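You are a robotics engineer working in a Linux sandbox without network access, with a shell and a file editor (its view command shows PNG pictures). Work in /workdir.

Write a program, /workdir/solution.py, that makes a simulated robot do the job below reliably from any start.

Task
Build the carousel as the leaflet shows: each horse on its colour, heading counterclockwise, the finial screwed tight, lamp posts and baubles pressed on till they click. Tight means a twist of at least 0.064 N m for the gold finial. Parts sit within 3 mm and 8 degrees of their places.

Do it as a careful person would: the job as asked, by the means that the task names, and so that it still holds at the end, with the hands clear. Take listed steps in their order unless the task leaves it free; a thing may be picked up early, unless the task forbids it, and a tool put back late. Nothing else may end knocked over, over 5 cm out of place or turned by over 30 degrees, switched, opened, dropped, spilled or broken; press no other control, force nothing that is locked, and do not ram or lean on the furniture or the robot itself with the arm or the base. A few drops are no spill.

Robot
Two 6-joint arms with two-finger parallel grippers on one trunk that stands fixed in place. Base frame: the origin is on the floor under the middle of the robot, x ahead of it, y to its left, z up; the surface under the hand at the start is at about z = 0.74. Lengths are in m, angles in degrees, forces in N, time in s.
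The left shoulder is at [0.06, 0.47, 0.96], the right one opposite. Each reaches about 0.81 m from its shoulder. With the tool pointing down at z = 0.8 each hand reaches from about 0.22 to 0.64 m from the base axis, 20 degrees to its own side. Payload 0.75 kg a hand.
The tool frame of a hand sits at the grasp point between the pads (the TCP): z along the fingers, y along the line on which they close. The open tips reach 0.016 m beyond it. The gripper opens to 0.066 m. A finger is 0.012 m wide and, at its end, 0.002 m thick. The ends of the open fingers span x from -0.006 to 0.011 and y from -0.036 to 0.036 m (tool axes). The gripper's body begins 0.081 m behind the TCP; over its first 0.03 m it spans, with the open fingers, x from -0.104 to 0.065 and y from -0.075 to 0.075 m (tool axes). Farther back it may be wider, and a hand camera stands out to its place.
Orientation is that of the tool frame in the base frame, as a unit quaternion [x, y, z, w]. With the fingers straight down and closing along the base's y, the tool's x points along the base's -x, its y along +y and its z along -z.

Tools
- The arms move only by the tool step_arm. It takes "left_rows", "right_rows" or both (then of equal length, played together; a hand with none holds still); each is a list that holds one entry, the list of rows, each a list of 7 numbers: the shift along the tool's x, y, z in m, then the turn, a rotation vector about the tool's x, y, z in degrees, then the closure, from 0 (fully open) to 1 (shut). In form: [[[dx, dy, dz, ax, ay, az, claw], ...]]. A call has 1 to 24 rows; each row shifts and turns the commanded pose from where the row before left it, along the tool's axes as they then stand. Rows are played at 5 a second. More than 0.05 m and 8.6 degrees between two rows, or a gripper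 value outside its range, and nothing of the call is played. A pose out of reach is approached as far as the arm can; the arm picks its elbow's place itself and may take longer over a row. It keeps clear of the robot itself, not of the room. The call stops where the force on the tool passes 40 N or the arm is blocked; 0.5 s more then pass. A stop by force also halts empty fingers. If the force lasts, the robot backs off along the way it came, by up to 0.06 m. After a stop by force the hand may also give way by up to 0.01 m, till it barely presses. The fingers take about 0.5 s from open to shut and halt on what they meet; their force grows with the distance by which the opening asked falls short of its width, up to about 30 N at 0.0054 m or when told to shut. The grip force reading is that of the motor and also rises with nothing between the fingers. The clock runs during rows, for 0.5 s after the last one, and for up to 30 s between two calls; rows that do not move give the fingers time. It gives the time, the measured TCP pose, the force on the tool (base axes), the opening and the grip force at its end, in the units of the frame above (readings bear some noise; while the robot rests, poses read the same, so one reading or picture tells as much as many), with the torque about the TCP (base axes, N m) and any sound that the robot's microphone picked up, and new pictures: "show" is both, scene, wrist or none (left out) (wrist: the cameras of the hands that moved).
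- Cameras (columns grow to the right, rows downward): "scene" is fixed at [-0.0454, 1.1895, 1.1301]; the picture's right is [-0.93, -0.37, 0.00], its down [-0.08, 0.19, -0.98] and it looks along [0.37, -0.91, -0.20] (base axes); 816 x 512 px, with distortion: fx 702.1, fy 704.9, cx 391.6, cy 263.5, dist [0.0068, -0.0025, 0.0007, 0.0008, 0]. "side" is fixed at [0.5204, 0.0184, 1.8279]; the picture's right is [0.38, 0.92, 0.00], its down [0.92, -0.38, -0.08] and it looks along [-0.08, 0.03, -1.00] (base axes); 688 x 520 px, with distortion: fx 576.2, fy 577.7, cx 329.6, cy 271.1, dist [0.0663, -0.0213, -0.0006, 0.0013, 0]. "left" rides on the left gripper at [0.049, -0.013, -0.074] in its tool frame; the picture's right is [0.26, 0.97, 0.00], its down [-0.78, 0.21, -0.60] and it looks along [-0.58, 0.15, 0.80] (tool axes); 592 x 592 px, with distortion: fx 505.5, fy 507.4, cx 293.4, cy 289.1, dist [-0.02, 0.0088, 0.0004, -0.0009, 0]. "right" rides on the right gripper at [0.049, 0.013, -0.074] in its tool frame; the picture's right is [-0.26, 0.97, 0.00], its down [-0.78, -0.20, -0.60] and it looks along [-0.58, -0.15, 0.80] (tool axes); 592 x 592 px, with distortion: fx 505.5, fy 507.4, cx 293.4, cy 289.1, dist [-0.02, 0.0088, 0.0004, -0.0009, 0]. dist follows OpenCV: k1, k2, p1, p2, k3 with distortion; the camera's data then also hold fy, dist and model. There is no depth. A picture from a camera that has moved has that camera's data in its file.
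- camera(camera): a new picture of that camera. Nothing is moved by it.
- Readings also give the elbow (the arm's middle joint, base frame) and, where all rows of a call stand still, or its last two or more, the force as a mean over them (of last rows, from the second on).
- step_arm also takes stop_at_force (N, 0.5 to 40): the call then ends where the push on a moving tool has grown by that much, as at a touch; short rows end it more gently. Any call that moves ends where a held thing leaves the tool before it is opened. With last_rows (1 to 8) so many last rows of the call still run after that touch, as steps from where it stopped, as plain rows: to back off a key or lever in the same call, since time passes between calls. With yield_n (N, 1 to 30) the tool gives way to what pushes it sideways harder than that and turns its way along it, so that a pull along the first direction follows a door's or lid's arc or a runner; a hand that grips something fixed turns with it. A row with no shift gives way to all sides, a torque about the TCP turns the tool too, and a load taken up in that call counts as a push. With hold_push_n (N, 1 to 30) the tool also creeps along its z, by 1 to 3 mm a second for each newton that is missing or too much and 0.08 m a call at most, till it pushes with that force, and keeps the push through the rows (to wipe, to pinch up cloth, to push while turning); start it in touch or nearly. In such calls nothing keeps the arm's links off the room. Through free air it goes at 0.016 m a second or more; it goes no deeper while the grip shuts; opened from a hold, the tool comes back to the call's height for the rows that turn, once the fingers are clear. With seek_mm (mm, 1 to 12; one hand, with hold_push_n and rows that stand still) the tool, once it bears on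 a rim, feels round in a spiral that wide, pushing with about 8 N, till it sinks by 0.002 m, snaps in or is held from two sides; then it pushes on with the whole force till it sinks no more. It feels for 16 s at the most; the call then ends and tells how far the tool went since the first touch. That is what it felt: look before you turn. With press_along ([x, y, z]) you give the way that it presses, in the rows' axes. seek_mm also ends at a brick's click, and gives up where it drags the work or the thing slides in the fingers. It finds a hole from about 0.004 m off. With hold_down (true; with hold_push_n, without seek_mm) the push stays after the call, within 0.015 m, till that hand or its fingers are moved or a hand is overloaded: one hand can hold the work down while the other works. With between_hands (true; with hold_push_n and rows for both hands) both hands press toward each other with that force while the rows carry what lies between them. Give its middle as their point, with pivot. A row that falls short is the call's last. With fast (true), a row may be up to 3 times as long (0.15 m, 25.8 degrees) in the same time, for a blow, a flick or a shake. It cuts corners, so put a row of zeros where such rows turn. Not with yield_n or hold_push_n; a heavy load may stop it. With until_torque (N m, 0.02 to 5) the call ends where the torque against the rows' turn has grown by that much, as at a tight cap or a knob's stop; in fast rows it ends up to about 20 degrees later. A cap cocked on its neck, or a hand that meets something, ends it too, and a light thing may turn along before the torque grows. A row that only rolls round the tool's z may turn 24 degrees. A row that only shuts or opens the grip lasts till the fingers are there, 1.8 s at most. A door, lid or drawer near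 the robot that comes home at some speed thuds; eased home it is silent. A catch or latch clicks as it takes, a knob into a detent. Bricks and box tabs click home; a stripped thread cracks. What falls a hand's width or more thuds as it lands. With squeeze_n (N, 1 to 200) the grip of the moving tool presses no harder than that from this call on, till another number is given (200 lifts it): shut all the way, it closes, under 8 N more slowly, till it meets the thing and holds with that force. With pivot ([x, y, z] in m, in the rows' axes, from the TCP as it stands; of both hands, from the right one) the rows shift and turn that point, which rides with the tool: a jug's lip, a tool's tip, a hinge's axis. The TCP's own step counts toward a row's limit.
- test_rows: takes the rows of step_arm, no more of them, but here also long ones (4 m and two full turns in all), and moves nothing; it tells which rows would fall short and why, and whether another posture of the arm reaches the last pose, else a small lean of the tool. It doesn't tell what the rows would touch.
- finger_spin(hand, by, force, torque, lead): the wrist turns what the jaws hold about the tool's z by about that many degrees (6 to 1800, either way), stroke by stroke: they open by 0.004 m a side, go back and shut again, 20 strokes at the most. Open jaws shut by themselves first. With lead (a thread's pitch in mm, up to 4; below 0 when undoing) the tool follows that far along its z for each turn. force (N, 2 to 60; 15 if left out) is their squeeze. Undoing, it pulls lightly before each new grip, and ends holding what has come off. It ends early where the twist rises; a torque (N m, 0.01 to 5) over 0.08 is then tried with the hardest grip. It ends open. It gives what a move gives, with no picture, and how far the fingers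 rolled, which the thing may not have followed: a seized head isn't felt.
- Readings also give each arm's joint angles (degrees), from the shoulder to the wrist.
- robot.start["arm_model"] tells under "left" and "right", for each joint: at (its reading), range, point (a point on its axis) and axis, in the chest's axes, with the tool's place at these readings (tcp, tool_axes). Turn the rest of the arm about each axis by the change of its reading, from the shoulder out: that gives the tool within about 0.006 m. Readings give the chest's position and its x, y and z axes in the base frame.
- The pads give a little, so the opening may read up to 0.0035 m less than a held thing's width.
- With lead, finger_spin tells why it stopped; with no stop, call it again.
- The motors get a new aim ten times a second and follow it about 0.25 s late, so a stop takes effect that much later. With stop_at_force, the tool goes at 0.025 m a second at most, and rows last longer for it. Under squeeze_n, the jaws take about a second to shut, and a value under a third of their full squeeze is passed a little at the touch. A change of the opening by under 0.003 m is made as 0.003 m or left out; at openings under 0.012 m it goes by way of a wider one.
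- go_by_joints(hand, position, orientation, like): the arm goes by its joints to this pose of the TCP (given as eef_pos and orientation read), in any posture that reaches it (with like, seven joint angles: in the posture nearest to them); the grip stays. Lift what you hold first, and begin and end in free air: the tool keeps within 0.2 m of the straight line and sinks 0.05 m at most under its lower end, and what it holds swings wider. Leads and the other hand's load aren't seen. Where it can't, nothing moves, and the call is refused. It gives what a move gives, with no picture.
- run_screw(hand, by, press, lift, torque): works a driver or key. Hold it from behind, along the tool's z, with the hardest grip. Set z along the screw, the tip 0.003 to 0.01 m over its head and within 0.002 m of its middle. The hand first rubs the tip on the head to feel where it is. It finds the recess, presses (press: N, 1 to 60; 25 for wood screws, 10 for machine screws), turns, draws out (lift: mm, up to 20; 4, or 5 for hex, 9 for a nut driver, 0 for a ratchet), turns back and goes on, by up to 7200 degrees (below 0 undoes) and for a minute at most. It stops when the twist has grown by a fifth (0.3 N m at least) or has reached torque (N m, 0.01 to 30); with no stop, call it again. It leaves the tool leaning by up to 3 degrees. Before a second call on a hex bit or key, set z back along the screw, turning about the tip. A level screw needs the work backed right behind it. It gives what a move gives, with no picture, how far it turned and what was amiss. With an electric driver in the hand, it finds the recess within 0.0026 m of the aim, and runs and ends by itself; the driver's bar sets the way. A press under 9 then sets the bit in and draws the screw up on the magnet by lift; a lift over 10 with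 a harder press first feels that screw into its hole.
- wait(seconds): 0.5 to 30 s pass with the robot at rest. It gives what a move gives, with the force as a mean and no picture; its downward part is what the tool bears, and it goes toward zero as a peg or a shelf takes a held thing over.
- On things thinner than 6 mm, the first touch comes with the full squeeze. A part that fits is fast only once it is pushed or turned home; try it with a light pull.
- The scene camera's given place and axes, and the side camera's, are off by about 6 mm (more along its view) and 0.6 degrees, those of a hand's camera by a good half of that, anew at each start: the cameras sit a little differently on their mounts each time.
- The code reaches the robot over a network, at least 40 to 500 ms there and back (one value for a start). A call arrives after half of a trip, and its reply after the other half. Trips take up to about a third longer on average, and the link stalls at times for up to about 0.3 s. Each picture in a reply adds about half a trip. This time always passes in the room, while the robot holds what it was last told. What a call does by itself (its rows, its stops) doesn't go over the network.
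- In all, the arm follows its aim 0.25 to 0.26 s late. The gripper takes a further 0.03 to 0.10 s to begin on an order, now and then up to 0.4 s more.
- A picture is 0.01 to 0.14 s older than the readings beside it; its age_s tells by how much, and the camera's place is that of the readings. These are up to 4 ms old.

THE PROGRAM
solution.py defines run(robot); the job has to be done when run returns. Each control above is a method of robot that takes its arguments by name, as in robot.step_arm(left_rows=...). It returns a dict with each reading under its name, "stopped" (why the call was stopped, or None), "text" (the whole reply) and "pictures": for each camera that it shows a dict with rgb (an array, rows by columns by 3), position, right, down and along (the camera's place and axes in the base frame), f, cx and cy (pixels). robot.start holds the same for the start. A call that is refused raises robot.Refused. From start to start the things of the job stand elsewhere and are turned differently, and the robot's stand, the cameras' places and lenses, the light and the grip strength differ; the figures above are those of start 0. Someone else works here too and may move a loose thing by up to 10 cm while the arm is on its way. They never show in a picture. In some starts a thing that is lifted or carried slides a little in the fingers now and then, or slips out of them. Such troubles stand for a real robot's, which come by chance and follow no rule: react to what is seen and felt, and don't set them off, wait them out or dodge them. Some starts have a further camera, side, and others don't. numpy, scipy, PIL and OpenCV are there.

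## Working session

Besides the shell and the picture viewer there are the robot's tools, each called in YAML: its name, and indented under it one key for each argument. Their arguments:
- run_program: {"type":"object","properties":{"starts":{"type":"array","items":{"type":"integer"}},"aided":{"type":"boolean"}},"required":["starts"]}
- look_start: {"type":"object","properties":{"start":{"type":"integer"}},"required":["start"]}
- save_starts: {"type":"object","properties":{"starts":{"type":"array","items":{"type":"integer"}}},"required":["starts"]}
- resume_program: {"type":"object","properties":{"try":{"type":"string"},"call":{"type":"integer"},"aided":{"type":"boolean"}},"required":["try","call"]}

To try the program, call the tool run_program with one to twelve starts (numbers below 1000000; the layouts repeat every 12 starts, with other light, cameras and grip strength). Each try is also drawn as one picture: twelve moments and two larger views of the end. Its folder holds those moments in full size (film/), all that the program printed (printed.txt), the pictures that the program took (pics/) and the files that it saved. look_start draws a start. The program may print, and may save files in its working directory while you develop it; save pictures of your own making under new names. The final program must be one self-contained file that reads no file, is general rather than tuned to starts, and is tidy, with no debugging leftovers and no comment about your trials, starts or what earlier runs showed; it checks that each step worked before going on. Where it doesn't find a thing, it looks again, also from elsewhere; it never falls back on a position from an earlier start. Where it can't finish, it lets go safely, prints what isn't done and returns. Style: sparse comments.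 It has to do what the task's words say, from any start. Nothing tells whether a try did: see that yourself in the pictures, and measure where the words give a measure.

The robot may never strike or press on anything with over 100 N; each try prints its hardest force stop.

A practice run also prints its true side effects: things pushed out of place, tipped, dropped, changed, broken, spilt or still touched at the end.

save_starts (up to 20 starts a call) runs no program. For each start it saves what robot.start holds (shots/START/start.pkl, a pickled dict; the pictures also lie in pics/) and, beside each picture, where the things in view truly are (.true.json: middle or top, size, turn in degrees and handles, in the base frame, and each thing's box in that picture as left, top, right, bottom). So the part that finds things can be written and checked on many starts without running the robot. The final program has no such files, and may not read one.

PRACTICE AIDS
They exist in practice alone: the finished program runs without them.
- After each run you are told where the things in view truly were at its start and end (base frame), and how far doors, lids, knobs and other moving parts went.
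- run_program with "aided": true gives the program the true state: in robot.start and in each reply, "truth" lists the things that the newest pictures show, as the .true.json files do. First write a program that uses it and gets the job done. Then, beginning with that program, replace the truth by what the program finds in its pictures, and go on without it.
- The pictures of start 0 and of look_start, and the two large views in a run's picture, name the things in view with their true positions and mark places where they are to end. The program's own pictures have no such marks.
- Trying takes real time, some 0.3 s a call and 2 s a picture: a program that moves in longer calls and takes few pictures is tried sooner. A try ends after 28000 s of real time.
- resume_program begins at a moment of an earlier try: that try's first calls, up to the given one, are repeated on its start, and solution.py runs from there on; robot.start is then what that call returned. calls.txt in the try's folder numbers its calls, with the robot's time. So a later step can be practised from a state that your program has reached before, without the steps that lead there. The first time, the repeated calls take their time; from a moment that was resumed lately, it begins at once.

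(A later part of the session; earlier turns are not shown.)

```bash
cd /workdir && cat > dev/sh.sh <<'EOF'
#!/bin/bash
# usage: sh.sh run [from] [to] [extra grep -v]
sed 's/np.float64//g; s/\[ */[/g; s/  */ /g' /workdir/runs/$1/out.txt | awk -v a=${2:-0} -v b=${3:-99999} '{ if ($1+0>0) n=$1+0; if (n>=a && n<=b) print }' | grep -v "/look \|/park \|/watch ${4:+\|$4}" | cut -c1-160
EOF
chmod +x dev/sh.sh; dev/sh.sh 016_start4; echo; dev/sh.sh 016_start11 0 999 poise; echo; dev/sh.sh 016_start0 0 999 "poise\|grasp\|let_go"
```

```text
 2 t4 fetch/grasp r op66.1 g0 F[1. 1. 1.] tool [-121.3 -248.7 219.7]
 3 t5 fetch/grasp r op66.1 g0 F[1. -0. 3.] tool [-198.2 -351.3 47.3]
 refine grasp/sighted lower column q0.00 [-197.8 -374.4 -49.7] tilt [-0.6 0.1] change [-1.6 -0.2 0.2] [-0.1 -0.6 2.2] [0]
 refine grasp/sighted lower column q0.10 [-191.8 -374. -59.5] tilt [-0.5 0.8] change [0.4 -1.4 0.5] [-0.8 -0.5 2.3] [0]

 2 t4 fetch/grasp r op66.0 g0 F[-3. -0. -1.] tool [-69.7 -288.3 208.7]
 3 t5 fetch/grasp r op66.0 g0 F[2. 0. 3.] tool [-51. -394.6 51.2]
 refine grasp/sighted lower column q0.76 [-54.8 -380.2 -51. ] tilt [1.7 1.8] change [-1.6 -1.5 -1.3] [-1.8 1.7 -0.4] [0]
 refine grasp/sighted lower column q0.71 [-55.7 -380.8 -51.5] tilt [2.8 2.5] change [-1.1 -4.4 8.5] [-2.3 2.9 6.6] [0]
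 5 t8 fetch/grasp r op45.0 g0 F[2. 0. 2.] tool [-53. -384.3 16.1]
 8 t15 grasp/land r op45.0 g0 F[2. 1. 2.] tool [-53.7 -382.5 1.9]
 9 t17 fetch/grasp r op32.9 g30 F[1. 1. 5.] tool [-53.8 -382.6 1.8]
 10 t18 fetch/grasp r op32.9 g31 F[-1. 0. -4.] part [-57.3 -380.2 -2.1] tilt [1.6 1.6]
 refine grasp/feel_hold lower column q0.65 [-55.7 -379. -0.2] tilt [-0.2 0.5] change [1.5 1.1 1.4] [1. -1.8 0. ] [0]
FETCHED lower column az -8 lean 14 roll -1 camover [43. 50. 55. -12. 65. -114.]
 12 t21 install/bring r op32.9 g31 F[-5. -1. -4.] part [80.3 -158.9 129. ] tilt [-25.3 -13.2]
 13 t24 install/bring r op32.5 g30 F[13. 11. -1.] part [-1. -0.8 21.4] tilt [1.1 0.9]
 14 t24 enter/line_up r op32.5 g30 F[13. 10. -2.] part [0.7 0.8 12.1] tilt [-0.1 -0.2]
 refine line_up/measure lower column q0.75 [4.7 0.9 8. ] tilt [-4.1 -0.5] change [4. 0.1 -4. ] [0.3 -4. 0.7] [(0.77), (0.78)]
 refine line_up/measure lower column q0.76 [4.8 0.8 8. ] tilt [-4.2 -0.5] change [0.1 -0. 0. ] [0. -0.1 0. ] [(0.77), (0.78)]
 25 t49 peck/land r op32.5 g30 F[5. 4. 8.] part [1.2 0.3 0.7] tilt [-0.2 0.2]
 26 t52 peck/land r op32.5 g30 F[3. 2. 5.] part [-0.2 0.2 -0.2] tilt [0.1 -0.1]
 27 t54 peck/land r op32.5 g30 F[0. -1. 6.] part [0.5 0.1 -0.5] tilt [-0.1 -0.1]
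 28 t56 peck/land r op32.5 g30 F[2. 2. 4.] part [-0. 0.2 -0.2] tilt [0.1 0.1]
 29 t59 peck/land r op32.5 g30 F[1. 0. 5.] part [0.3 0.1 -0.5] tilt [-0. -0.1]
 30 t61 peck/land r op32.5 g30 F[6. 4. 8.] part [0.4 -2.6 0.7] tilt [-0.2 0. ]
 31 t62 enter/line_up r op32.5 g30 F[-12. -11. -0.] part [-1.5 -1.4 10.1] tilt [0.6 0.1]
 refine line_up/measure lower column q0.76 [-1.4 -1. 10. ] tilt [1.4 0.3] change [0.1 0.4 -0.1] [-0.2 0.8 -2.3] [(0.8), (0.78)]
 refine line_up/measure lower column q0.76 [-1.5 -1. 10. ] tilt [1.5 0.3] change [-0.1 -0. -0. ] [0. 0.1 0. ] [(0.8), (0.78)]
 41 t84 peck/land r op32.5 g30 F[2. 0. 8.] part [1.8 -1. 3.3] tilt [-0.9 -0.2]
 42 t86 peck/land r op32.5 g29 F[-1. -2. 9.] part [1.5 -0.3 2.8] tilt [-0.8 -0.3]
 43 t88 peck/land r op32.5 g30 F[7. 5. 8.] part [6.6 -1. 1.4] tilt [-1.3 -0.3]
 44 t91 peck/land r op32.5 g30 F[2. 1. 6.] part [-1.1 0.8 2.2] tilt [-0.6 -0.3]
 45 t93 peck/land r op32.5 g30 F[6. 2. 8.] part [1. -2.1 0.7] tilt [-1. -0.4]
 46 t95 peck/land r op32.5 g29 F[5. 3. 6.] part [-0.9 -1.4 -0.5] tilt [-0.8 -0. ]
 47 t96 enter/line_up r op32.5 g30 F[-10. -8. -2.] part [-3.9 -1.4 5.7] tilt [0.3 0.2]
 refine line_up/measure lower column q0.34 [-6.8 3. 5.9] tilt [2.3 -3.8] change [-2.9 4.4 0.2] [4. 2. 1.2] [(0.77), (0.78)]
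 refine line_up/measure lower column q0.32 [-6.7 3.5 5.7] tilt [2.7 -4.5] change [0.1 0.5 -0.1] [0.8 0.4 0. ] [(0.77), (0.78)]
 57 t120 peck/land r op32.5 g30 F[2. 1. 4.] part [1.5 1.8 0.8] tilt [-0.3 0. ]
 58 t122 peck/land r op32.5 g30 F[2. 2. 5.] part [-0.5 -0.1 0.7] tilt [0.1 -0. ]
 59 t125 peck/land r op32.5 g30 F[3. 2. 3.] part [2.1 0.4 0.2] tilt [-0.3 -0.1]
 60 t127 peck/land r op32.5 g30 F[5. 3. 5.] part [0. 0.6 -0.2] tilt [-0.3 -0.3]
 61 t129 peck/land r op32.5 g30 F[3. 2. 4.] part [0. -1. -0.3] tilt [-0.1 0.1]
 62 t132 peck/land r op32.5 g30 F[-0. -2. 4.] part [0.2 -0.5 -0.5] tilt [-0.1 0.1]
 63 t132 enter/line_up r op32.5 g30 F[0. -0. -5.] part [-1.4 -1. 11.2] tilt [0. 0.3]
 refine line_up/measure lower column q0.24 [-3.5 -3.1 12.4] tilt [1.4 -0.9] change [-2.1 -2.1 1.3] [1.2 1.4 -0.1] [(0.8), (0.81)]
 refine line_up/measure lower column q0.36 [-11.8 -5.1 14.6] tilt [9.7 3.4] change [-8.3 -2. 2.2] [-4.4 8.3 -0. ] [(0.8), (0.81)]
 72 t151 peck/land r op32.5 g30 F[6. 3. 6.] part [4.1 1.1 2.1] tilt [-0.9 -0.3]
 73 t154 peck/land r op32.5 g30 F[2. 1. 6.] part [-0.7 0.5 1.3] tilt [-0.4 -0.3]
 74 t156 peck/land r op32.5 g30 F[4. 2. 5.] part [-0.6 1.2 -0. ] tilt [-0.5 -0.4]
 75 t158 peck/land r op32.5 g30 F[2. 1. 4.] part [-1.1 1.2 -0.6] tilt [-0.1 -0.1]
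 76 t161 peck/land r op32.5 g30 F[4. 1. 4.] part [1.1 -1.7 -1. ] tilt [-0.5 -0.1]
 77 t162 enter/peck r op32.5 g30 F[-1. -2. 6.] part [1.3 -1.6 -1.1] tilt [-0.6 -0.1]
 78 t164 peck/land r op32.5 g30 F[4. 2. 5.] part [0.2 0.4 -2. ] tilt [-0.5 0.1]
 79 t165 enter/peck r op32.5 g29 F[5. 4. 4.] part [1.4 1.2 -2.7] tilt [-0.9 -0.2]
 refine bring/enter lower column q0.22 [1.2 0.3 -3. ] tilt [-0.1 2.7] change [-0.2 -0.9 -0.3] [-2.9 0.8 -0. ] [(0.8)]
ENTERED [1.4 1.2 -10. ]
 81 t168 install/bear r op32.5 g30 F[-1. -2. 7.] part [4.8 2.9 -6. ] tilt [-0.8 -0.1]
 82 t169 let_go/slacken r op32.5 g29 F[-2. -1. -0.] part [4.5 2.6 -6. ] tilt [-0.8 0.1]
 83 t170 install/let_go r op38.7 g0 F[4. 3. -1.] part [5.1 3.1 -5.7] tilt [-1. -0.1]
 84 t172 install/let_go r op38.7 g0 F[1. 2. -4.] tool [0.5 -0.3 80.8]
 refine inspect/measure lower column q0.13 [2.9 3. -9.2] tilt [0.5 -2.7] change [1.5 1.8 0.8] [2.7 0.5 0.3] [(0.71), (0.69)]
 refine inspect/measure lower column q0.16 [3. 3.8 -9.5] tilt [1.3 -4.1] change [0.1 0.8 -0.3] [1.4 0.8 0. ] [(0.71), (0.69)]
TRUE False (array([15., 16., 17.]), 90, 128.0)

FETCHED lower column az 36 lean 46 roll 0 camover [54. 63. 42. -22. 31. -149.]
 12 t21 install/bring r op33.0 g30 F[0. 1. -5.] part [10.8 -336.1 146.7] tilt [10.6 30.6]
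 13 t23 install/bring r op33.0 g30 F[-11. -14. 1.] part [-3. 0.5 33.8] tilt [0.2 0.3]
 14 t24 enter/line_up r op33.0 g30 F[3. 5. 2.] part [-1.9 1.2 10.4] tilt [0.3 0.2]
 refine line_up/measure lower column q0.75 [-2.2 0.6 8.5] tilt [1. 1.2] change [-0.3 -0.6 -1.9] [-0.9 0.8 0.3] [(0.79), (0.84)]
 refine line_up/measure lower column q0.75 [-2.2 0.6 8.5] tilt [1. 1.2] change [0. 0. -0.] [-0. -0. 0.] [(0.79), (0.84)]
 23 t42 peck/land r op33.0 g30 F[-7. -15. 2.] part [1. -0.8 -1.8] tilt [0. -0.1]
 24 t43 enter/peck r op33.0 g30 F[-5. -9. 2.] part [0.7 -0.6 -5.6] tilt [0.1 -0. ]
 refine bring/enter lower column q0.70 [0.6 0.1 -3.7] tilt [0.4 0.1] change [-0. 0.7 1.9] [-0.2 0.3 0. ] [(0.83)]
ENTERED [0.7 -0.6 -10. ]
 26 t46 install/bear r op33.0 g30 F[-4. -5. 6.] part [0.3 0.1 -12. ] tilt [0. 0.]
 refine inspect/measure lower column q0.75 [-0.3 -0.7 -10.4] tilt [0.1 0.3] change [-1. -0.1 -0.4] [-0.3 0.1 -0.2] [(0.8), (0.83)]
 refine inspect/measure lower column q0.75 [-0.3 -0.7 -10.4] tilt [0. 0.4] change [0. -0. -0.] [-0. -0. 0.] [(0.8), (0.83)]
TRUE True (array([0., 0., 15.]), 0, 0.0)
FETCHED upper column az 74 lean 53 roll 0 camover [43. 58. 47. 50. 32. 117.]
 49 t84 install/bring r op32.4 g30 F[-8. -6. 2.] part [72.4 -265.5 16.3] tilt [-34.8 -38.3]
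 50 t86 install/bring r op32.4 g29 F[13. 8. -3.] part [145. -253.5 57.2] tilt [-55.6 9.2]
 52 t88 install/bring r op32.4 g30 F[3. 3. 1.] part [88.3 -126.1 54.5] tilt [-37.6 19.2]
 53 t89 install/bring r op32.4 g30 F[6. 5. 0.] part [-0.9 2.3 72.4] tilt [-0.5 -0.1]
 54 t90 enter/line_up r op32.4 g30 F[-2. -1. 2.] part [-0.6 0.2 50.9] tilt [-0.3 0.1]
 refine line_up/measure upper column q0.65 [0.5 -1.7 47.5] tilt [-0.1 1.9] change [1.1 -1.9 -3.3] [-1.9 0.2 -0.8] [(0.79), (0.75)]
 refine line_up/measure upper column q0.65 [0.5 -1.7 47.6] tilt [-0. 2.] change [-0. -0. 0.] [-0. 0. 0.] [(0.79), (0.75)]
 63 t109 peck/land r op32.1 g30 F[-11. -9. 5.] part [-0.1 2.3 44.5] tilt [-0.2 -0.5]
 64 t111 peck/land r op32.1 g30 F[-12. -10. 2.] part [-1.1 -3.2 36.9] tilt [0.1 0.2]
 refine bring/enter upper column q0.35 [-0.4 -2.2 37.5] tilt [0.4 -1. ] change [0.8 1. 0.7] [1.2 0.3 -0. ] [(0.68)]
ENTERED [-1.1 -3.2 29.6]
 66 t113 install/bear r op32.1 g30 F[2. 2. 5.] part [0.5 -0.7 34.4] tilt [-0.3 -1.1]
 refine inspect/measure upper column q0.67 [-0.6 -0. 29.8] tilt [0.1 0. ] change [0.5 3.2 0.1] [-0. 0.1 -0.9] [(0.82), (0.77)]
 refine inspect/measure upper column q0.67 [-0.6 0.1 29.8] tilt [0.1 -0. ] change [0. 0.1 0. ] [0.1 0. 0.1] [(0.82), (0.77)]
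TRUE True (array([0., 0., 82.]), 0, -3.0)
FETCHED canopy az -75 lean 14 roll 0 camover [-36. 43. 52. -9. 72. -138.]
 84 t144 install/bring l op28.8 g30 F[-10. 3. -4.] part [27. 269.8 151.1] tilt [-23. -18.6]
 85 t146 install/bring l op28.8 g30 F[17. -12. 3.] part [-0.5 -0.9 153.8] tilt [1.1 -1.2]
 86 t147 enter/line_up l op28.8 g30 F[15. -13. 2.] part [-2.4 0.2 143.1] tilt [0.1 -0.4]
 refine line_up/measure canopy q0.60 [-2.2 1.1 143.3] tilt [-0.1 -0.3] change [0.2 0.9 0.2] [-0.1 -0.3 0.3] [(0.42), (0.67)]
 95 t165 peck/land l op28.8 g30 F[16. -12. 2.] part [-1.9 1.9 131. ] tilt [0. 0.2]
 refine bring/enter canopy q0.60 [-2. 0.6 131.1] tilt [0.2 0. ] change [-0.1 -1.3 0.1] [0.1 0.2 -0.2] [(0.72)]
ENTERED [-1.9 1.9 80. ]
 97 t170 install/bear l op28.8 g30 F[-2. 2. 4.] part [-2.5 1.1 80.1] tilt [-0.1 0.3]
 refine inspect/measure canopy q0.66 [-1. 0.3 80. ] tilt [-0. 0.] change [0.9 -1.6 -0. ] [-0. -0. -0.2] [(0.72), (0.77)]
TRUE True None
CHECKPOINT canopy 105
FETCHED finial az -103 lean 81 roll 0 camover [-18. 52. 67. -83. 81. -61.]
118 t205 run/bring l op22.2 g30 F[-10. 4. -0.] part [-147.7 -8.5 222.3] tilt [-12.3 -15.3]
119 t206 run/bring l op22.2 g30 F[-11. 3. 2.] part [0.3 3.3 167.8] tilt [-0.2 -0.3]
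120 t208 enter/line_up l op22.2 g30 F[2. -0. 3.] part [-0.8 1.2 144.3] tilt [-0.3 -0. ]
 refine line_up/measure finial q0.72 [-1.2 -0.5 143.8] tilt [1.1 2.2] change [-0.4 -1.7 -0.5] [-2.2 1.3 -0. ] [(0.81), (0.85)]
129 t225 peck/land l op22.2 g30 F[-12. 4. 2.] part [0.4 -0.3 131.3] tilt [-0.1 0.1]
 refine bring/enter finial q0.72 [-0.2 -0.5 132.7] tilt [-0.3 0.4] change [-0.6 -0.2 1.4] [-0.3 -0.2 -0. ] [(0.85)]
ENTERED [0.4 -0.3 126. ]
CHECKPOINT finial 130
[{'name': 'gold finial', 'centre': [0.526, 0.1, 0.94], 'size': [0.024, 0.024, 0.035], 'yaw': 69.0, 'tilt': 0, 'foot_top_z': [0.922, 0.957]}]
```

```bash
cd /workdir && dev/sh.sh 016_start11 14 47 | grep poise; dev/sh.sh 016_start0 55 66 | grep poise; ls runs/016_start11 runs/016_start4/film; rm -f v/m.png; python3 - <<'EOF'
import cv2,numpy as np,glob
f=sorted(glob.glob('runs/016_start11/o*.jpg')); im=[cv2.imread(x) for x in f]
g=[cv2.imread(x) for x in sorted(glob.glob('runs/016_start4/film/*'))]; print(g[0].shape,len(g))
row=np.hstack([cv2.resize(g[i],(480,360)) for i in (7,9,11)])
cv2.imwrite('v/m.png',np.vstack([np.hstack(im[:3]),np.hstack(im[3:5]),row]))
EOF
```

```text
 22 t42 poise/land r op32.5 g30 F[0. 1. 3.] part [1.2 1. 2.6] tilt [-0.2 -0.3]
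 23 t45 poise/land r op32.5 g30 F[2. 1. 4.] part [-1.3 -0.9 6.9] tilt [-0.1 0. ]
 24 t47 poise/land r op32.5 g30 F[2. 1. 2.] part [0.5 0.7 2.8] tilt [0.2 0.2]
 38 t77 poise/land r op32.5 g30 F[2. 1. 3.] part [-1. 0.2 3.7] tilt [0.3 0.1]
 39 t79 poise/land r op32.5 g30 F[0. -1. 2.] part [0.5 -1.1 4.1] tilt [-0.1 0.1]
 40 t81 poise/land r op32.5 g30 F[1. 1. 3.] part [0.5 -0.1 7.9] tilt [0.2 -0. ]
 60 t102 poise/land r op32.4 g30 F[-12. -10. 0.] part [-2.7 -0.9 42.3] tilt [-0. 0.4]
 61 t104 poise/land r op32.1 g30 F[-12. -9. 4.] part [1.6 -1.2 43.5] tilt [-0.1 -0. ]
 62 t106 poise/land r op32.1 g30 F[-7. -6. 3.] part [-0.7 3.4 45.2] tilt [-0.1 -0.4]
runs/016_start11:
calls.txt
film
film.png
log.pkl
o0004.jpg
o0011.jpg
o0021.jpg
o0037.jpg
o0053.jpg
o0068.jpg
o0080.jpg
o0089.jpg
out.txt
pics
printed.txt
solution.py

runs/016_start4/film:
00_0s.png
01_0s.png
02_0s.png
03_5s.png
04_5s.png
05_5s.png
06_5s.png
07_5s.png
08_5s.png
09_6s.png
10_6s.png
11_6s.png
(400, 640, 3) 12
```

View /workdir/v/m.png

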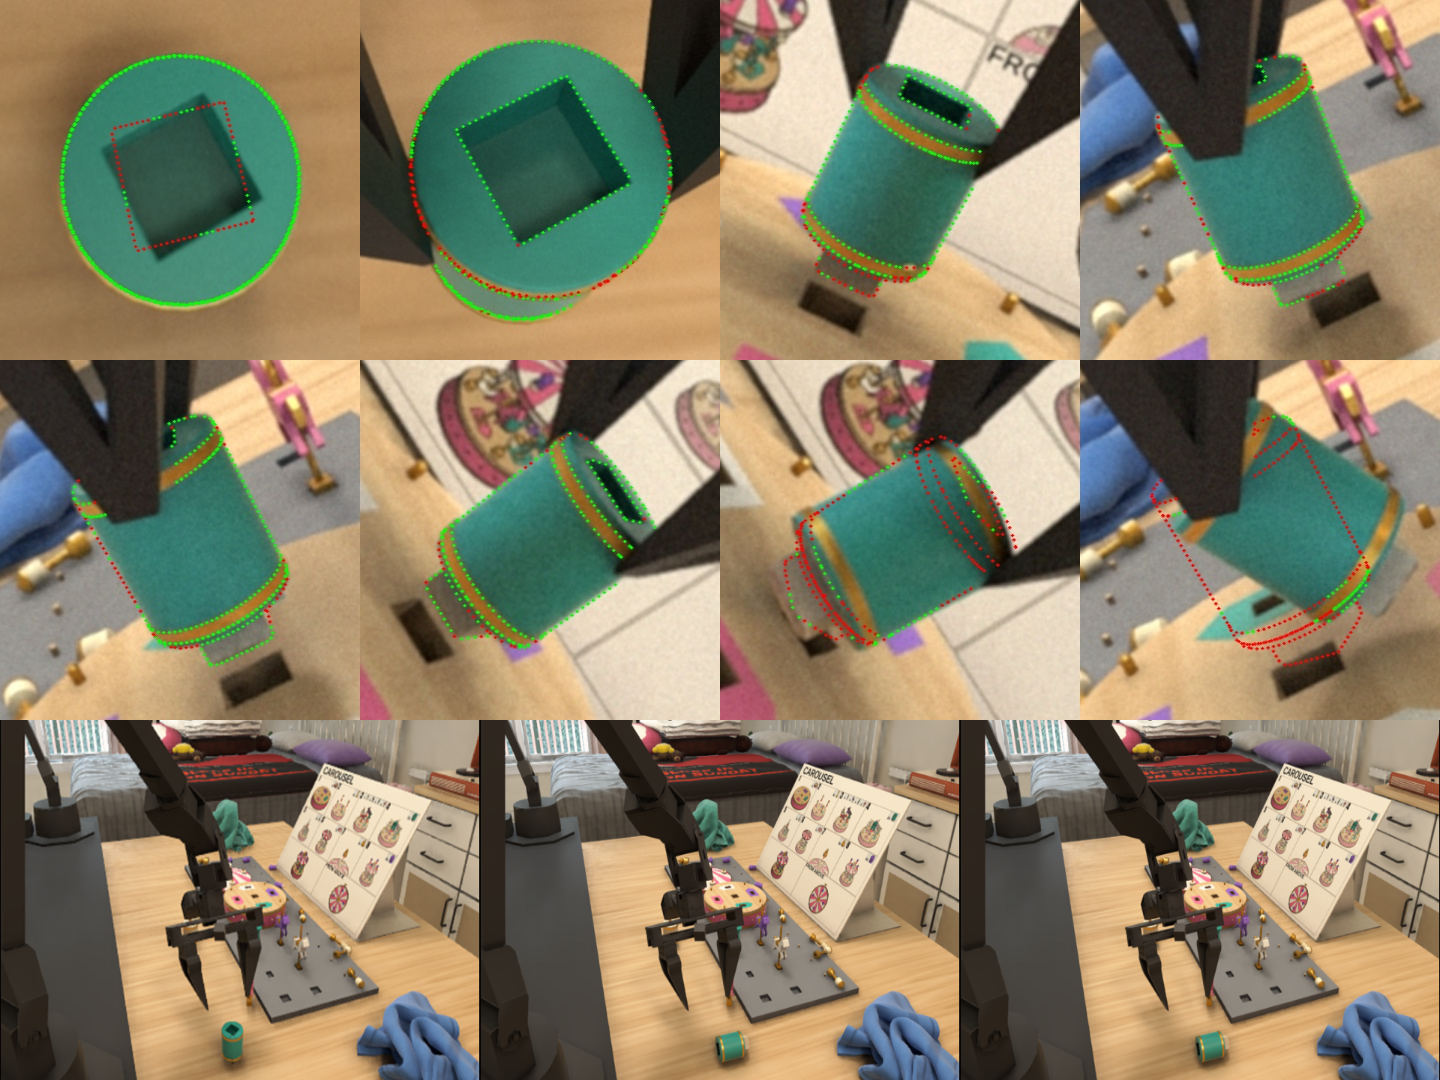

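```bash
cd /workdir; wc -l src/*.py dev/*.py
```

```text
    92 src/10_core.py
   182 src/20_shapes.py
   246 src/30_vision.py
   252 src/40_arm.py
   163 src/50_room.py
    40 src/60_deck.py
   190 src/62_parts.py
   136 src/64_grips.py
   101 src/70_bench.py
   130 src/80_hands.py
    96 src/85_fitting.py
    21 dev/cal1.py
    42 dev/cal2.py
    44 dev/cal3.py
     4 dev/cal4.py
    12 dev/calarm.py
    22 dev/carve.py
    10 dev/closeups.py
    63 dev/deck0.py
    33 dev/exp.py
    19 dev/fr1.py
    36 dev/fr2.py
    12 dev/fr3.py
    13 dev/fr4.py
    37 dev/gt.py
    47 dev/kin.py
    17 dev/known.py
    17 dev/lab.py
    13 dev/lab2.py
    12 dev/lab3.py
    17 dev/lab4.py
    23 dev/lib.py
    20 dev/logr.py
    37 dev/mock.py
     8 dev/oldviews.py
    19 dev/prof.py
    27 dev/prof2.py
    16 dev/replay.py
    19 dev/rl.py
    20 dev/rv.py
    21 dev/sf.py
    34 dev/shapefit.py
     7 dev/t1.py
    17 dev/t10.py
     7 dev/t11.py
    13 dev/t12.py
    11 dev/t13.py
    15 dev/t14.py
    13 dev/t15.py
    28 dev/t16.py
     9 dev/t17.py
    16 dev/t18.py
    12 dev/t19.py
    16 dev/t2.py
    27 dev/t20.py
    32 dev/t21.py
    34 dev/t22.py
    11 dev/t23.py
    23 dev/t24.py
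    28 dev/t25.py
    16 dev/t26.py
     7 dev/t27.py
    10 dev/t3.py
     6 dev/t4.py
     9 dev/t5.py
    10 dev/t6.py
    23 dev/t7.py
     4 dev/t8.py
     6 dev/t9.py
    22 dev/tray0.py
    29 dev/vis0.py
    53 dev/x.py
  2877 total
```

```bash
cd /workdir; cat src/10_core.py src/20_shapes.py
```

```text
"""Builds the toy carousel with both arms.

All poses are 4x4 matrices in the deck frame: origin in the middle of the carousel's deck, z up,
x toward the wind-up key. A part's own frame has its origin under its foot and z along its axis.
"""
import itertools

import cv2
import numpy as np
from scipy.sparse.csgraph import dijkstra
from scipy.spatial import cKDTree
from scipy.spatial.transform import Rotation

DEG = np.pi / 180
MM = 1e-3
X, Y, Z = 0, 1, 2
DOWN = np.array([0, 0, -1.0])
RANDOM = np.random.default_rng(1)
norm = np.linalg.norm
inv = np.linalg.inv


class Trouble(Exception):
    """A step did not work out; the hands are safe and it may be tried again."""


# ---------------------------------------------------------------- geometry

def turn(axis, angle):
    angle = np.asarray(angle, float)
    m = np.tile(np.eye(4), angle.shape + (1, 1))
    i, j = (axis + 1) % 3, (axis + 2) % 3
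    m[..., i, i] = m[..., j, j] = np.cos(angle)
    m[..., j, i] = np.sin(angle)
    m[..., i, j] = -np.sin(angle)
    return m


def shift(x=0.0, y=0.0, z=0.0):
    p = np.stack(np.broadcast_arrays(x, y, z), -1)
    m = np.tile(np.eye(4), p.shape[:-1] + (1, 1))
    m[..., :3, 3] = p
    return m


def frame(rotation, position):
    m = shift(*position)
    m[:3, :3] = rotation
    return m


def twist(v):
    """The pose of a shift v[:3] and a rotation vector v[3:]."""
    return frame(Rotation.from_rotvec(v[3:]).as_matrix(), v[:3])


def untwist(m):
    return np.r_[m[:3, 3], Rotation.from_matrix(m[:3, :3]).as_rotvec()]


def nudged(m, v):
    """The pose m shifted by v[:3] and turned about its own origin by v[3:], both in outer axes."""
    return frame(Rotation.from_rotvec(v[3:]).as_matrix() @ m[:3, :3], m[:3, 3] + v[:3])


def gap(a, b):
    """The nudge that takes pose a to pose b."""
    rotation = Rotation.from_matrix(b[..., :3, :3] @ np.swapaxes(a[..., :3, :3], -1, -2))
    return np.concatenate([b[..., :3, 3] - a[..., :3, 3], rotation.as_rotvec()], -1)


def apply(m, points):
    return np.asarray(points) @ np.swapaxes(m[..., :3, :3], -1, -2) + m[..., None, :3, 3]


def unit(v):
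    return v / (norm(v, axis=-1, keepdims=True) + 1e-12)


def wrap(angle, period=2 * np.pi):
    return (angle + period / 2) % period - period / 2


def between(a, b):
    """The shortest rotation vector that takes direction a to direction b."""
    axis = np.cross(a, b)
    return unit(axis) * np.arctan2(norm(axis), np.dot(a, b))


def combos(*ranges):
    return np.array(list(itertools.product(*ranges)), float).T


# ---------------------------------------------------------------- shapes (given in mm)

WOOD, GREY, GOLD, WHITE, PURPLE, TEAL, PINK, BLACK, PALE, OTHER, HOLE = range(11)
TABLE_Z, TRAY_Z = -50 * MM, -38 * MM
TRAY_LOW, TRAY_HIGH = np.array([-105, -329]) * MM, np.array([125, 329]) * MM
DECK_RADIUS = 79 * MM
TRAY_SOCKETS, SOCKET_DEPTH = combos((5, -60), (-140, -225, -295)).T * MM, 7 * MM
TRAY_PEGS = [(80, y) for y in (-130, -180, -230, -280)] + [(102, y) for y in (139, 191, 243, 295)] + [(-15, 295)]
PATCHES = (PURPLE, WHITE, PINK, TEAL)


def placed(m, faces):
    return [(apply(m, corners), colour) for corners, colour in faces]


def lathe(profile, sides=24):
    """Faces of a turned body. Rows are (radius, height[, colours of the band that ends there])."""
    a = np.arange(sides + 1) * 2 * np.pi / sides
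    rings = [np.c_[r * np.cos(a), r * np.sin(a), np.full(sides + 1, z)] for r, z, *_ in profile]
    faces, colours = [], None
    for row, low, high in zip(profile[1:], rings, rings[1:]):
        colours = row[2:] or colours
        for k in range(sides):
            faces.append((np.array([low[k], low[k + 1], high[k + 1], high[k]]), colours[k * len(colours) // sides]))
    return faces


def decal(outline, z, colour):
    return [(np.c_[outline, np.full(len(outline), z)], colour)]


def hull(low, high, colour):
    """Faces of the body between two counterclockwise convex outlines."""
    low, high = np.array(low, float), np.array(high, float)
    walls = [np.array([low[k - 1], low[k], high[k], high[k - 1]]) for k in range(len(low))]
    return [(corners, colour) for corners in walls + [low[::-1], high]]


def prism(outline, z0, z1, colour):
    return hull(decal(outline, z0, colour)[0][0], decal(outline, z1, colour)[0][0], colour)


def oblong(x0, x1, y0, y1):
    return [(x0, y0), (x1, y0), (x1, y1), (x0, y1)]


def square(half):
    return oblong(-half, half, -half, half)


def disc(radius, sides=16):
    a = np.arange(sides) * 2 * np.pi / sides
    return radius * np.c_[np.cos(a), np.sin(a)]


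def slab(outline, y0, y1, colour):
    """A side outline (x, z) drawn out along y."""
    return placed(turn(X, np.pi / 2), prism(outline, -y1, -y0, colour))


class Shape:
    """A triangle mesh with its edges and an even sprinkle of surface points."""

    def __init__(self, faces, spacing=3.0):
        fans = [((c[0], c[k], c[k + 1]), colour) for c, colour in faces for k in range(1, len(c) - 1)]
        corners = np.array([f[0] for f in fans]) * MM
        across = np.cross(corners[:, 1] - corners[:, 0], corners[:, 2] - corners[:, 0])
        real = norm(across, axis=1) > 1e-10
        self.corners, self.normals = corners[real], unit(across[real])
        self.colours = np.array([f[1] for f in fans])[real]
        users = {}
        for index, triangle in enumerate(np.round(self.corners, 6)):
            for k in range(3):
                users.setdefault(tuple(sorted((tuple(triangle[k - 1]), tuple(triangle[k])))), []).append(index)
        self.edges = np.array(list(users))
        self.sides = np.array([(u[0], u[-1]) for u in users.values()])
        a, b = self.sides.T
        self.creased = (self.normals[a] * self.normals[b]).sum(1) < 0.6
        self.marked = (a == b) | (self.colours[a] != self.colours[b])
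        area = norm(across[real], axis=1) / 2
        rng = np.random.default_rng(0)
        count = int(6 * area.sum() / (spacing * MM) ** 2) + 300
        owner = rng.choice(len(area), count, p=area / area.sum())
        points = (rng.dirichlet(np.ones(3), count)[:, :, None] * self.corners[owner]).sum(1)
        keep = np.unique(np.floor(points / (spacing * MM)), axis=0, return_index=True)[1]
        keep = rng.permutation(keep)
        self.points, self.owner = points[keep], owner[keep]
        self.vertices = np.unique(np.round(self.corners.reshape(-1, 3), 6), axis=0)
        self.middle = (self.vertices.min(0) + self.vertices.max(0)) / 2
        self.radius = norm(self.vertices - self.middle, axis=1).max()


def post_shape():
    return Shape(lathe([(0, 0), (2.2, 0, HOLE), (6.8, 0, GOLD), (6.8, 8), (2.3, 12), (2.3, 27), (6.5, 29, WHITE),
                        (6.5, 40), (6.8, 40.05, GOLD), (6.8, 41.5), (1, 45.7), (0, 46)]), 2)


def bauble_shape():
    return Shape(lathe([(0, 0), (2.2, 0, HOLE), (7, 0, PURPLE), (7, 9), (7.8, 11.3), (8.15, 14), (7.1, 18),
                        (4.7, 20.9), (0, 22.6)]), 2)


def finial_shape():
    return Shape(lathe([(0, 0), (2.7, 0, HOLE), (11.9, 0, GOLD), (11.9, 12), (4, 16), (7.8, 20), (7.8, 24), (3.9, 29),
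                        (0.7, 35), (0, 35)]), 2)


def barrel_faces(colour):
    return lathe([(0, 10), (16.1, 10, colour), (17.05, 11), (17.05, 11.9), (17.2, 11.95, GOLD), (17.2, 15.05),
                  (17.05, 15.1, colour), (17.05, 44.9), (17.2, 44.95, GOLD), (17.2, 48.1), (17.05, 48.15, colour),
                  (17.05, 49.1), (16.1, 50.1), (0, 50.1)], 32)


def key_faces(colour):
    """The square tenon of a column, and the lower one's socket."""
    tenon = hull(np.c_[square(6.5), [0] * 4], np.c_[square(8), [1.5] * 4], PALE)[:5] + prism(square(8), 1.5, 10, PALE)[:4]
    return tenon + (decal(square(8.4), 50.15, HOLE) if colour == TEAL else [])


def column_shape(colour):
    rod = lathe([(2.9, 50), (2.9, 103, GOLD), (2, 104), (0, 104)], 12) if colour == WHITE else []
    return Shape(barrel_faces(colour) + key_faces(colour) + rod, 2.5)


def horse_shape(colour):
    faces = prism(oblong(-8, 8, -4.9, 4.9), 0, 10.3, GOLD)
    faces += lathe([(1.95, 10.3), (1.95, 44, GOLD)], 10) + lathe([(1.95, 58), (1.95, 88, GOLD), (0, 88)], 10)
    faces += slab([(-15.3, 43.3), (12.4, 43.2), (13.3, 50), (5, 57.4), (-12.5, 57.2), (-17, 54)], -6, 6, colour)
    faces += slab([(4, 56), (13.3, 50), (17.6, 63), (16.7, 70.6), (14, 72), (9.6, 65.6)], -6, 6, colour)
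    faces += slab([(16.6, 63), (23, 59.5), (25.4, 62), (18.7, 70.3), (15, 70)], -6, 6, colour)
    faces += slab(oblong(-6.5, 3.6, 50, 58), -6.5, 6.5, GOLD)
    faces += slab([(3.6, 58), (7, 58), (12, 71), (9.9, 71), (5.4, 65)], -2, 2, GOLD)
    faces += slab([(-24.9, 44.7), (-17.7, 52.4), (-16, 55.7), (-21, 56.3), (-24.8, 51.8)], -2, 2, GOLD)
    for y0, y1 in ((-6, -2.2), (2.2, 6)):
        faces += slab([(-19.8, 31), (-13.2, 37.3), (-9.4, 45), (-14.5, 46), (-22.4, 31.6)], y0, y1, colour)
        faces += slab([(8.2, 44), (15.3, 37.8), (19.7, 37.6), (12.7, 47)], y0, y1, colour)
        faces += slab([(12.4, 30.8), (14.8, 30), (19.7, 37.6), (15.3, 37.8)], y0, y1, colour)
    return Shape(faces, 2.5)


def canopy_shape():
    stripes = (PINK, WHITE) * 8
    faces = lathe([(0, 0), (72.5, 0, OTHER), (72.5, 6, *stripes), (75.1, 7.3, GOLD), (75, 8.9), (72.9, 9.4),
                   (15, 30, *stripes), (15, 46, WHITE), (3.35, 46), (0, 46, HOLE)], 48)
    for k in range(4):
        faces += placed(turn(Z, k * 90 * DEG) @ shift(54), lathe(
            [(7.9, 13), (7.9, 21.7, WHITE), (1.9, 21.7), (1.9, 26.5, GOLD), (0, 26.5)], 12))
    return Shape(faces, 3.5)


def deck_shape():
    faces = lathe([(79, -38), (77.5, -8, OTHER), (79, -8), (79, -5.8), (77.8, -5.8), (77.8, 0), (0, 0, WOOD)], 64)
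    faces += decal(square(8.4), 0.05, HOLE) + prism(oblong(80, 100, -11, 11), -26, -12, OTHER)
    for k, colour in enumerate(PATCHES):
        faces += placed(turn(Z, k * 90 * DEG), decal([(60, -16), (60, 16), (48, 27), (36, 16), (36, -16)], 0.03, colour)
                        + decal(oblong(42.65, 53.35, -8.35, 8.35), 0.06, HOLE)
                        + placed(shift(47, 47), lathe([(1.9, 0), (1.9, 5.3, GOLD), (0, 5.3)], 12)))
    return Shape(faces, 4)


def tray_shape():
    (x0, y0), (x1, y1) = TRAY_LOW / MM, TRAY_HIGH / MM
    faces = decal(oblong(x0, x1, y0, y1), -38, GREY) + prism(oblong(x0, x1, y0, y1), -50, -38, OTHER)[:4]
    for x in (5, -60):
        faces += decal(oblong(x - 8.4, x + 8.4, -303.4, -286.6), -37.95, HOLE)
        for y in (-140, -225):
            faces += decal(oblong(x - 5.35, x + 5.35, y - 8.35, y + 8.35), -37.95, HOLE)
    for x, y in TRAY_PEGS:
        faces += placed(shift(x, y, -38), lathe([(1.8, 0), (1.8, 4, OTHER), (0, 4)], 8))
    return Shape(faces, 30)


def finger_shape(side):
    """A finger in tool axes, shut; side is +1 or -1 for the one on that side of y."""
    sections = [(16, -3.5, 8.5, 0, 2), (-20, -13, 15, 4, 17), (-50, -25, 27, 7.5, 26), (-72, -20, 20, 8, 27)]
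    rings = [np.c_[oblong(x0, x1, *sorted((side * y0, side * y1))), np.full(4, z)] for z, x0, x1, y0, y1 in sections]
    return Shape([face for high, low in zip(rings, rings[1:]) for face in hull(low, high, BLACK)], 4)


DECK, TRAY, BARREL = deck_shape(), tray_shape(), Shape(barrel_faces(OTHER))
FINGER, FINGER_MATE = finger_shape(1), finger_shape(-1)
```

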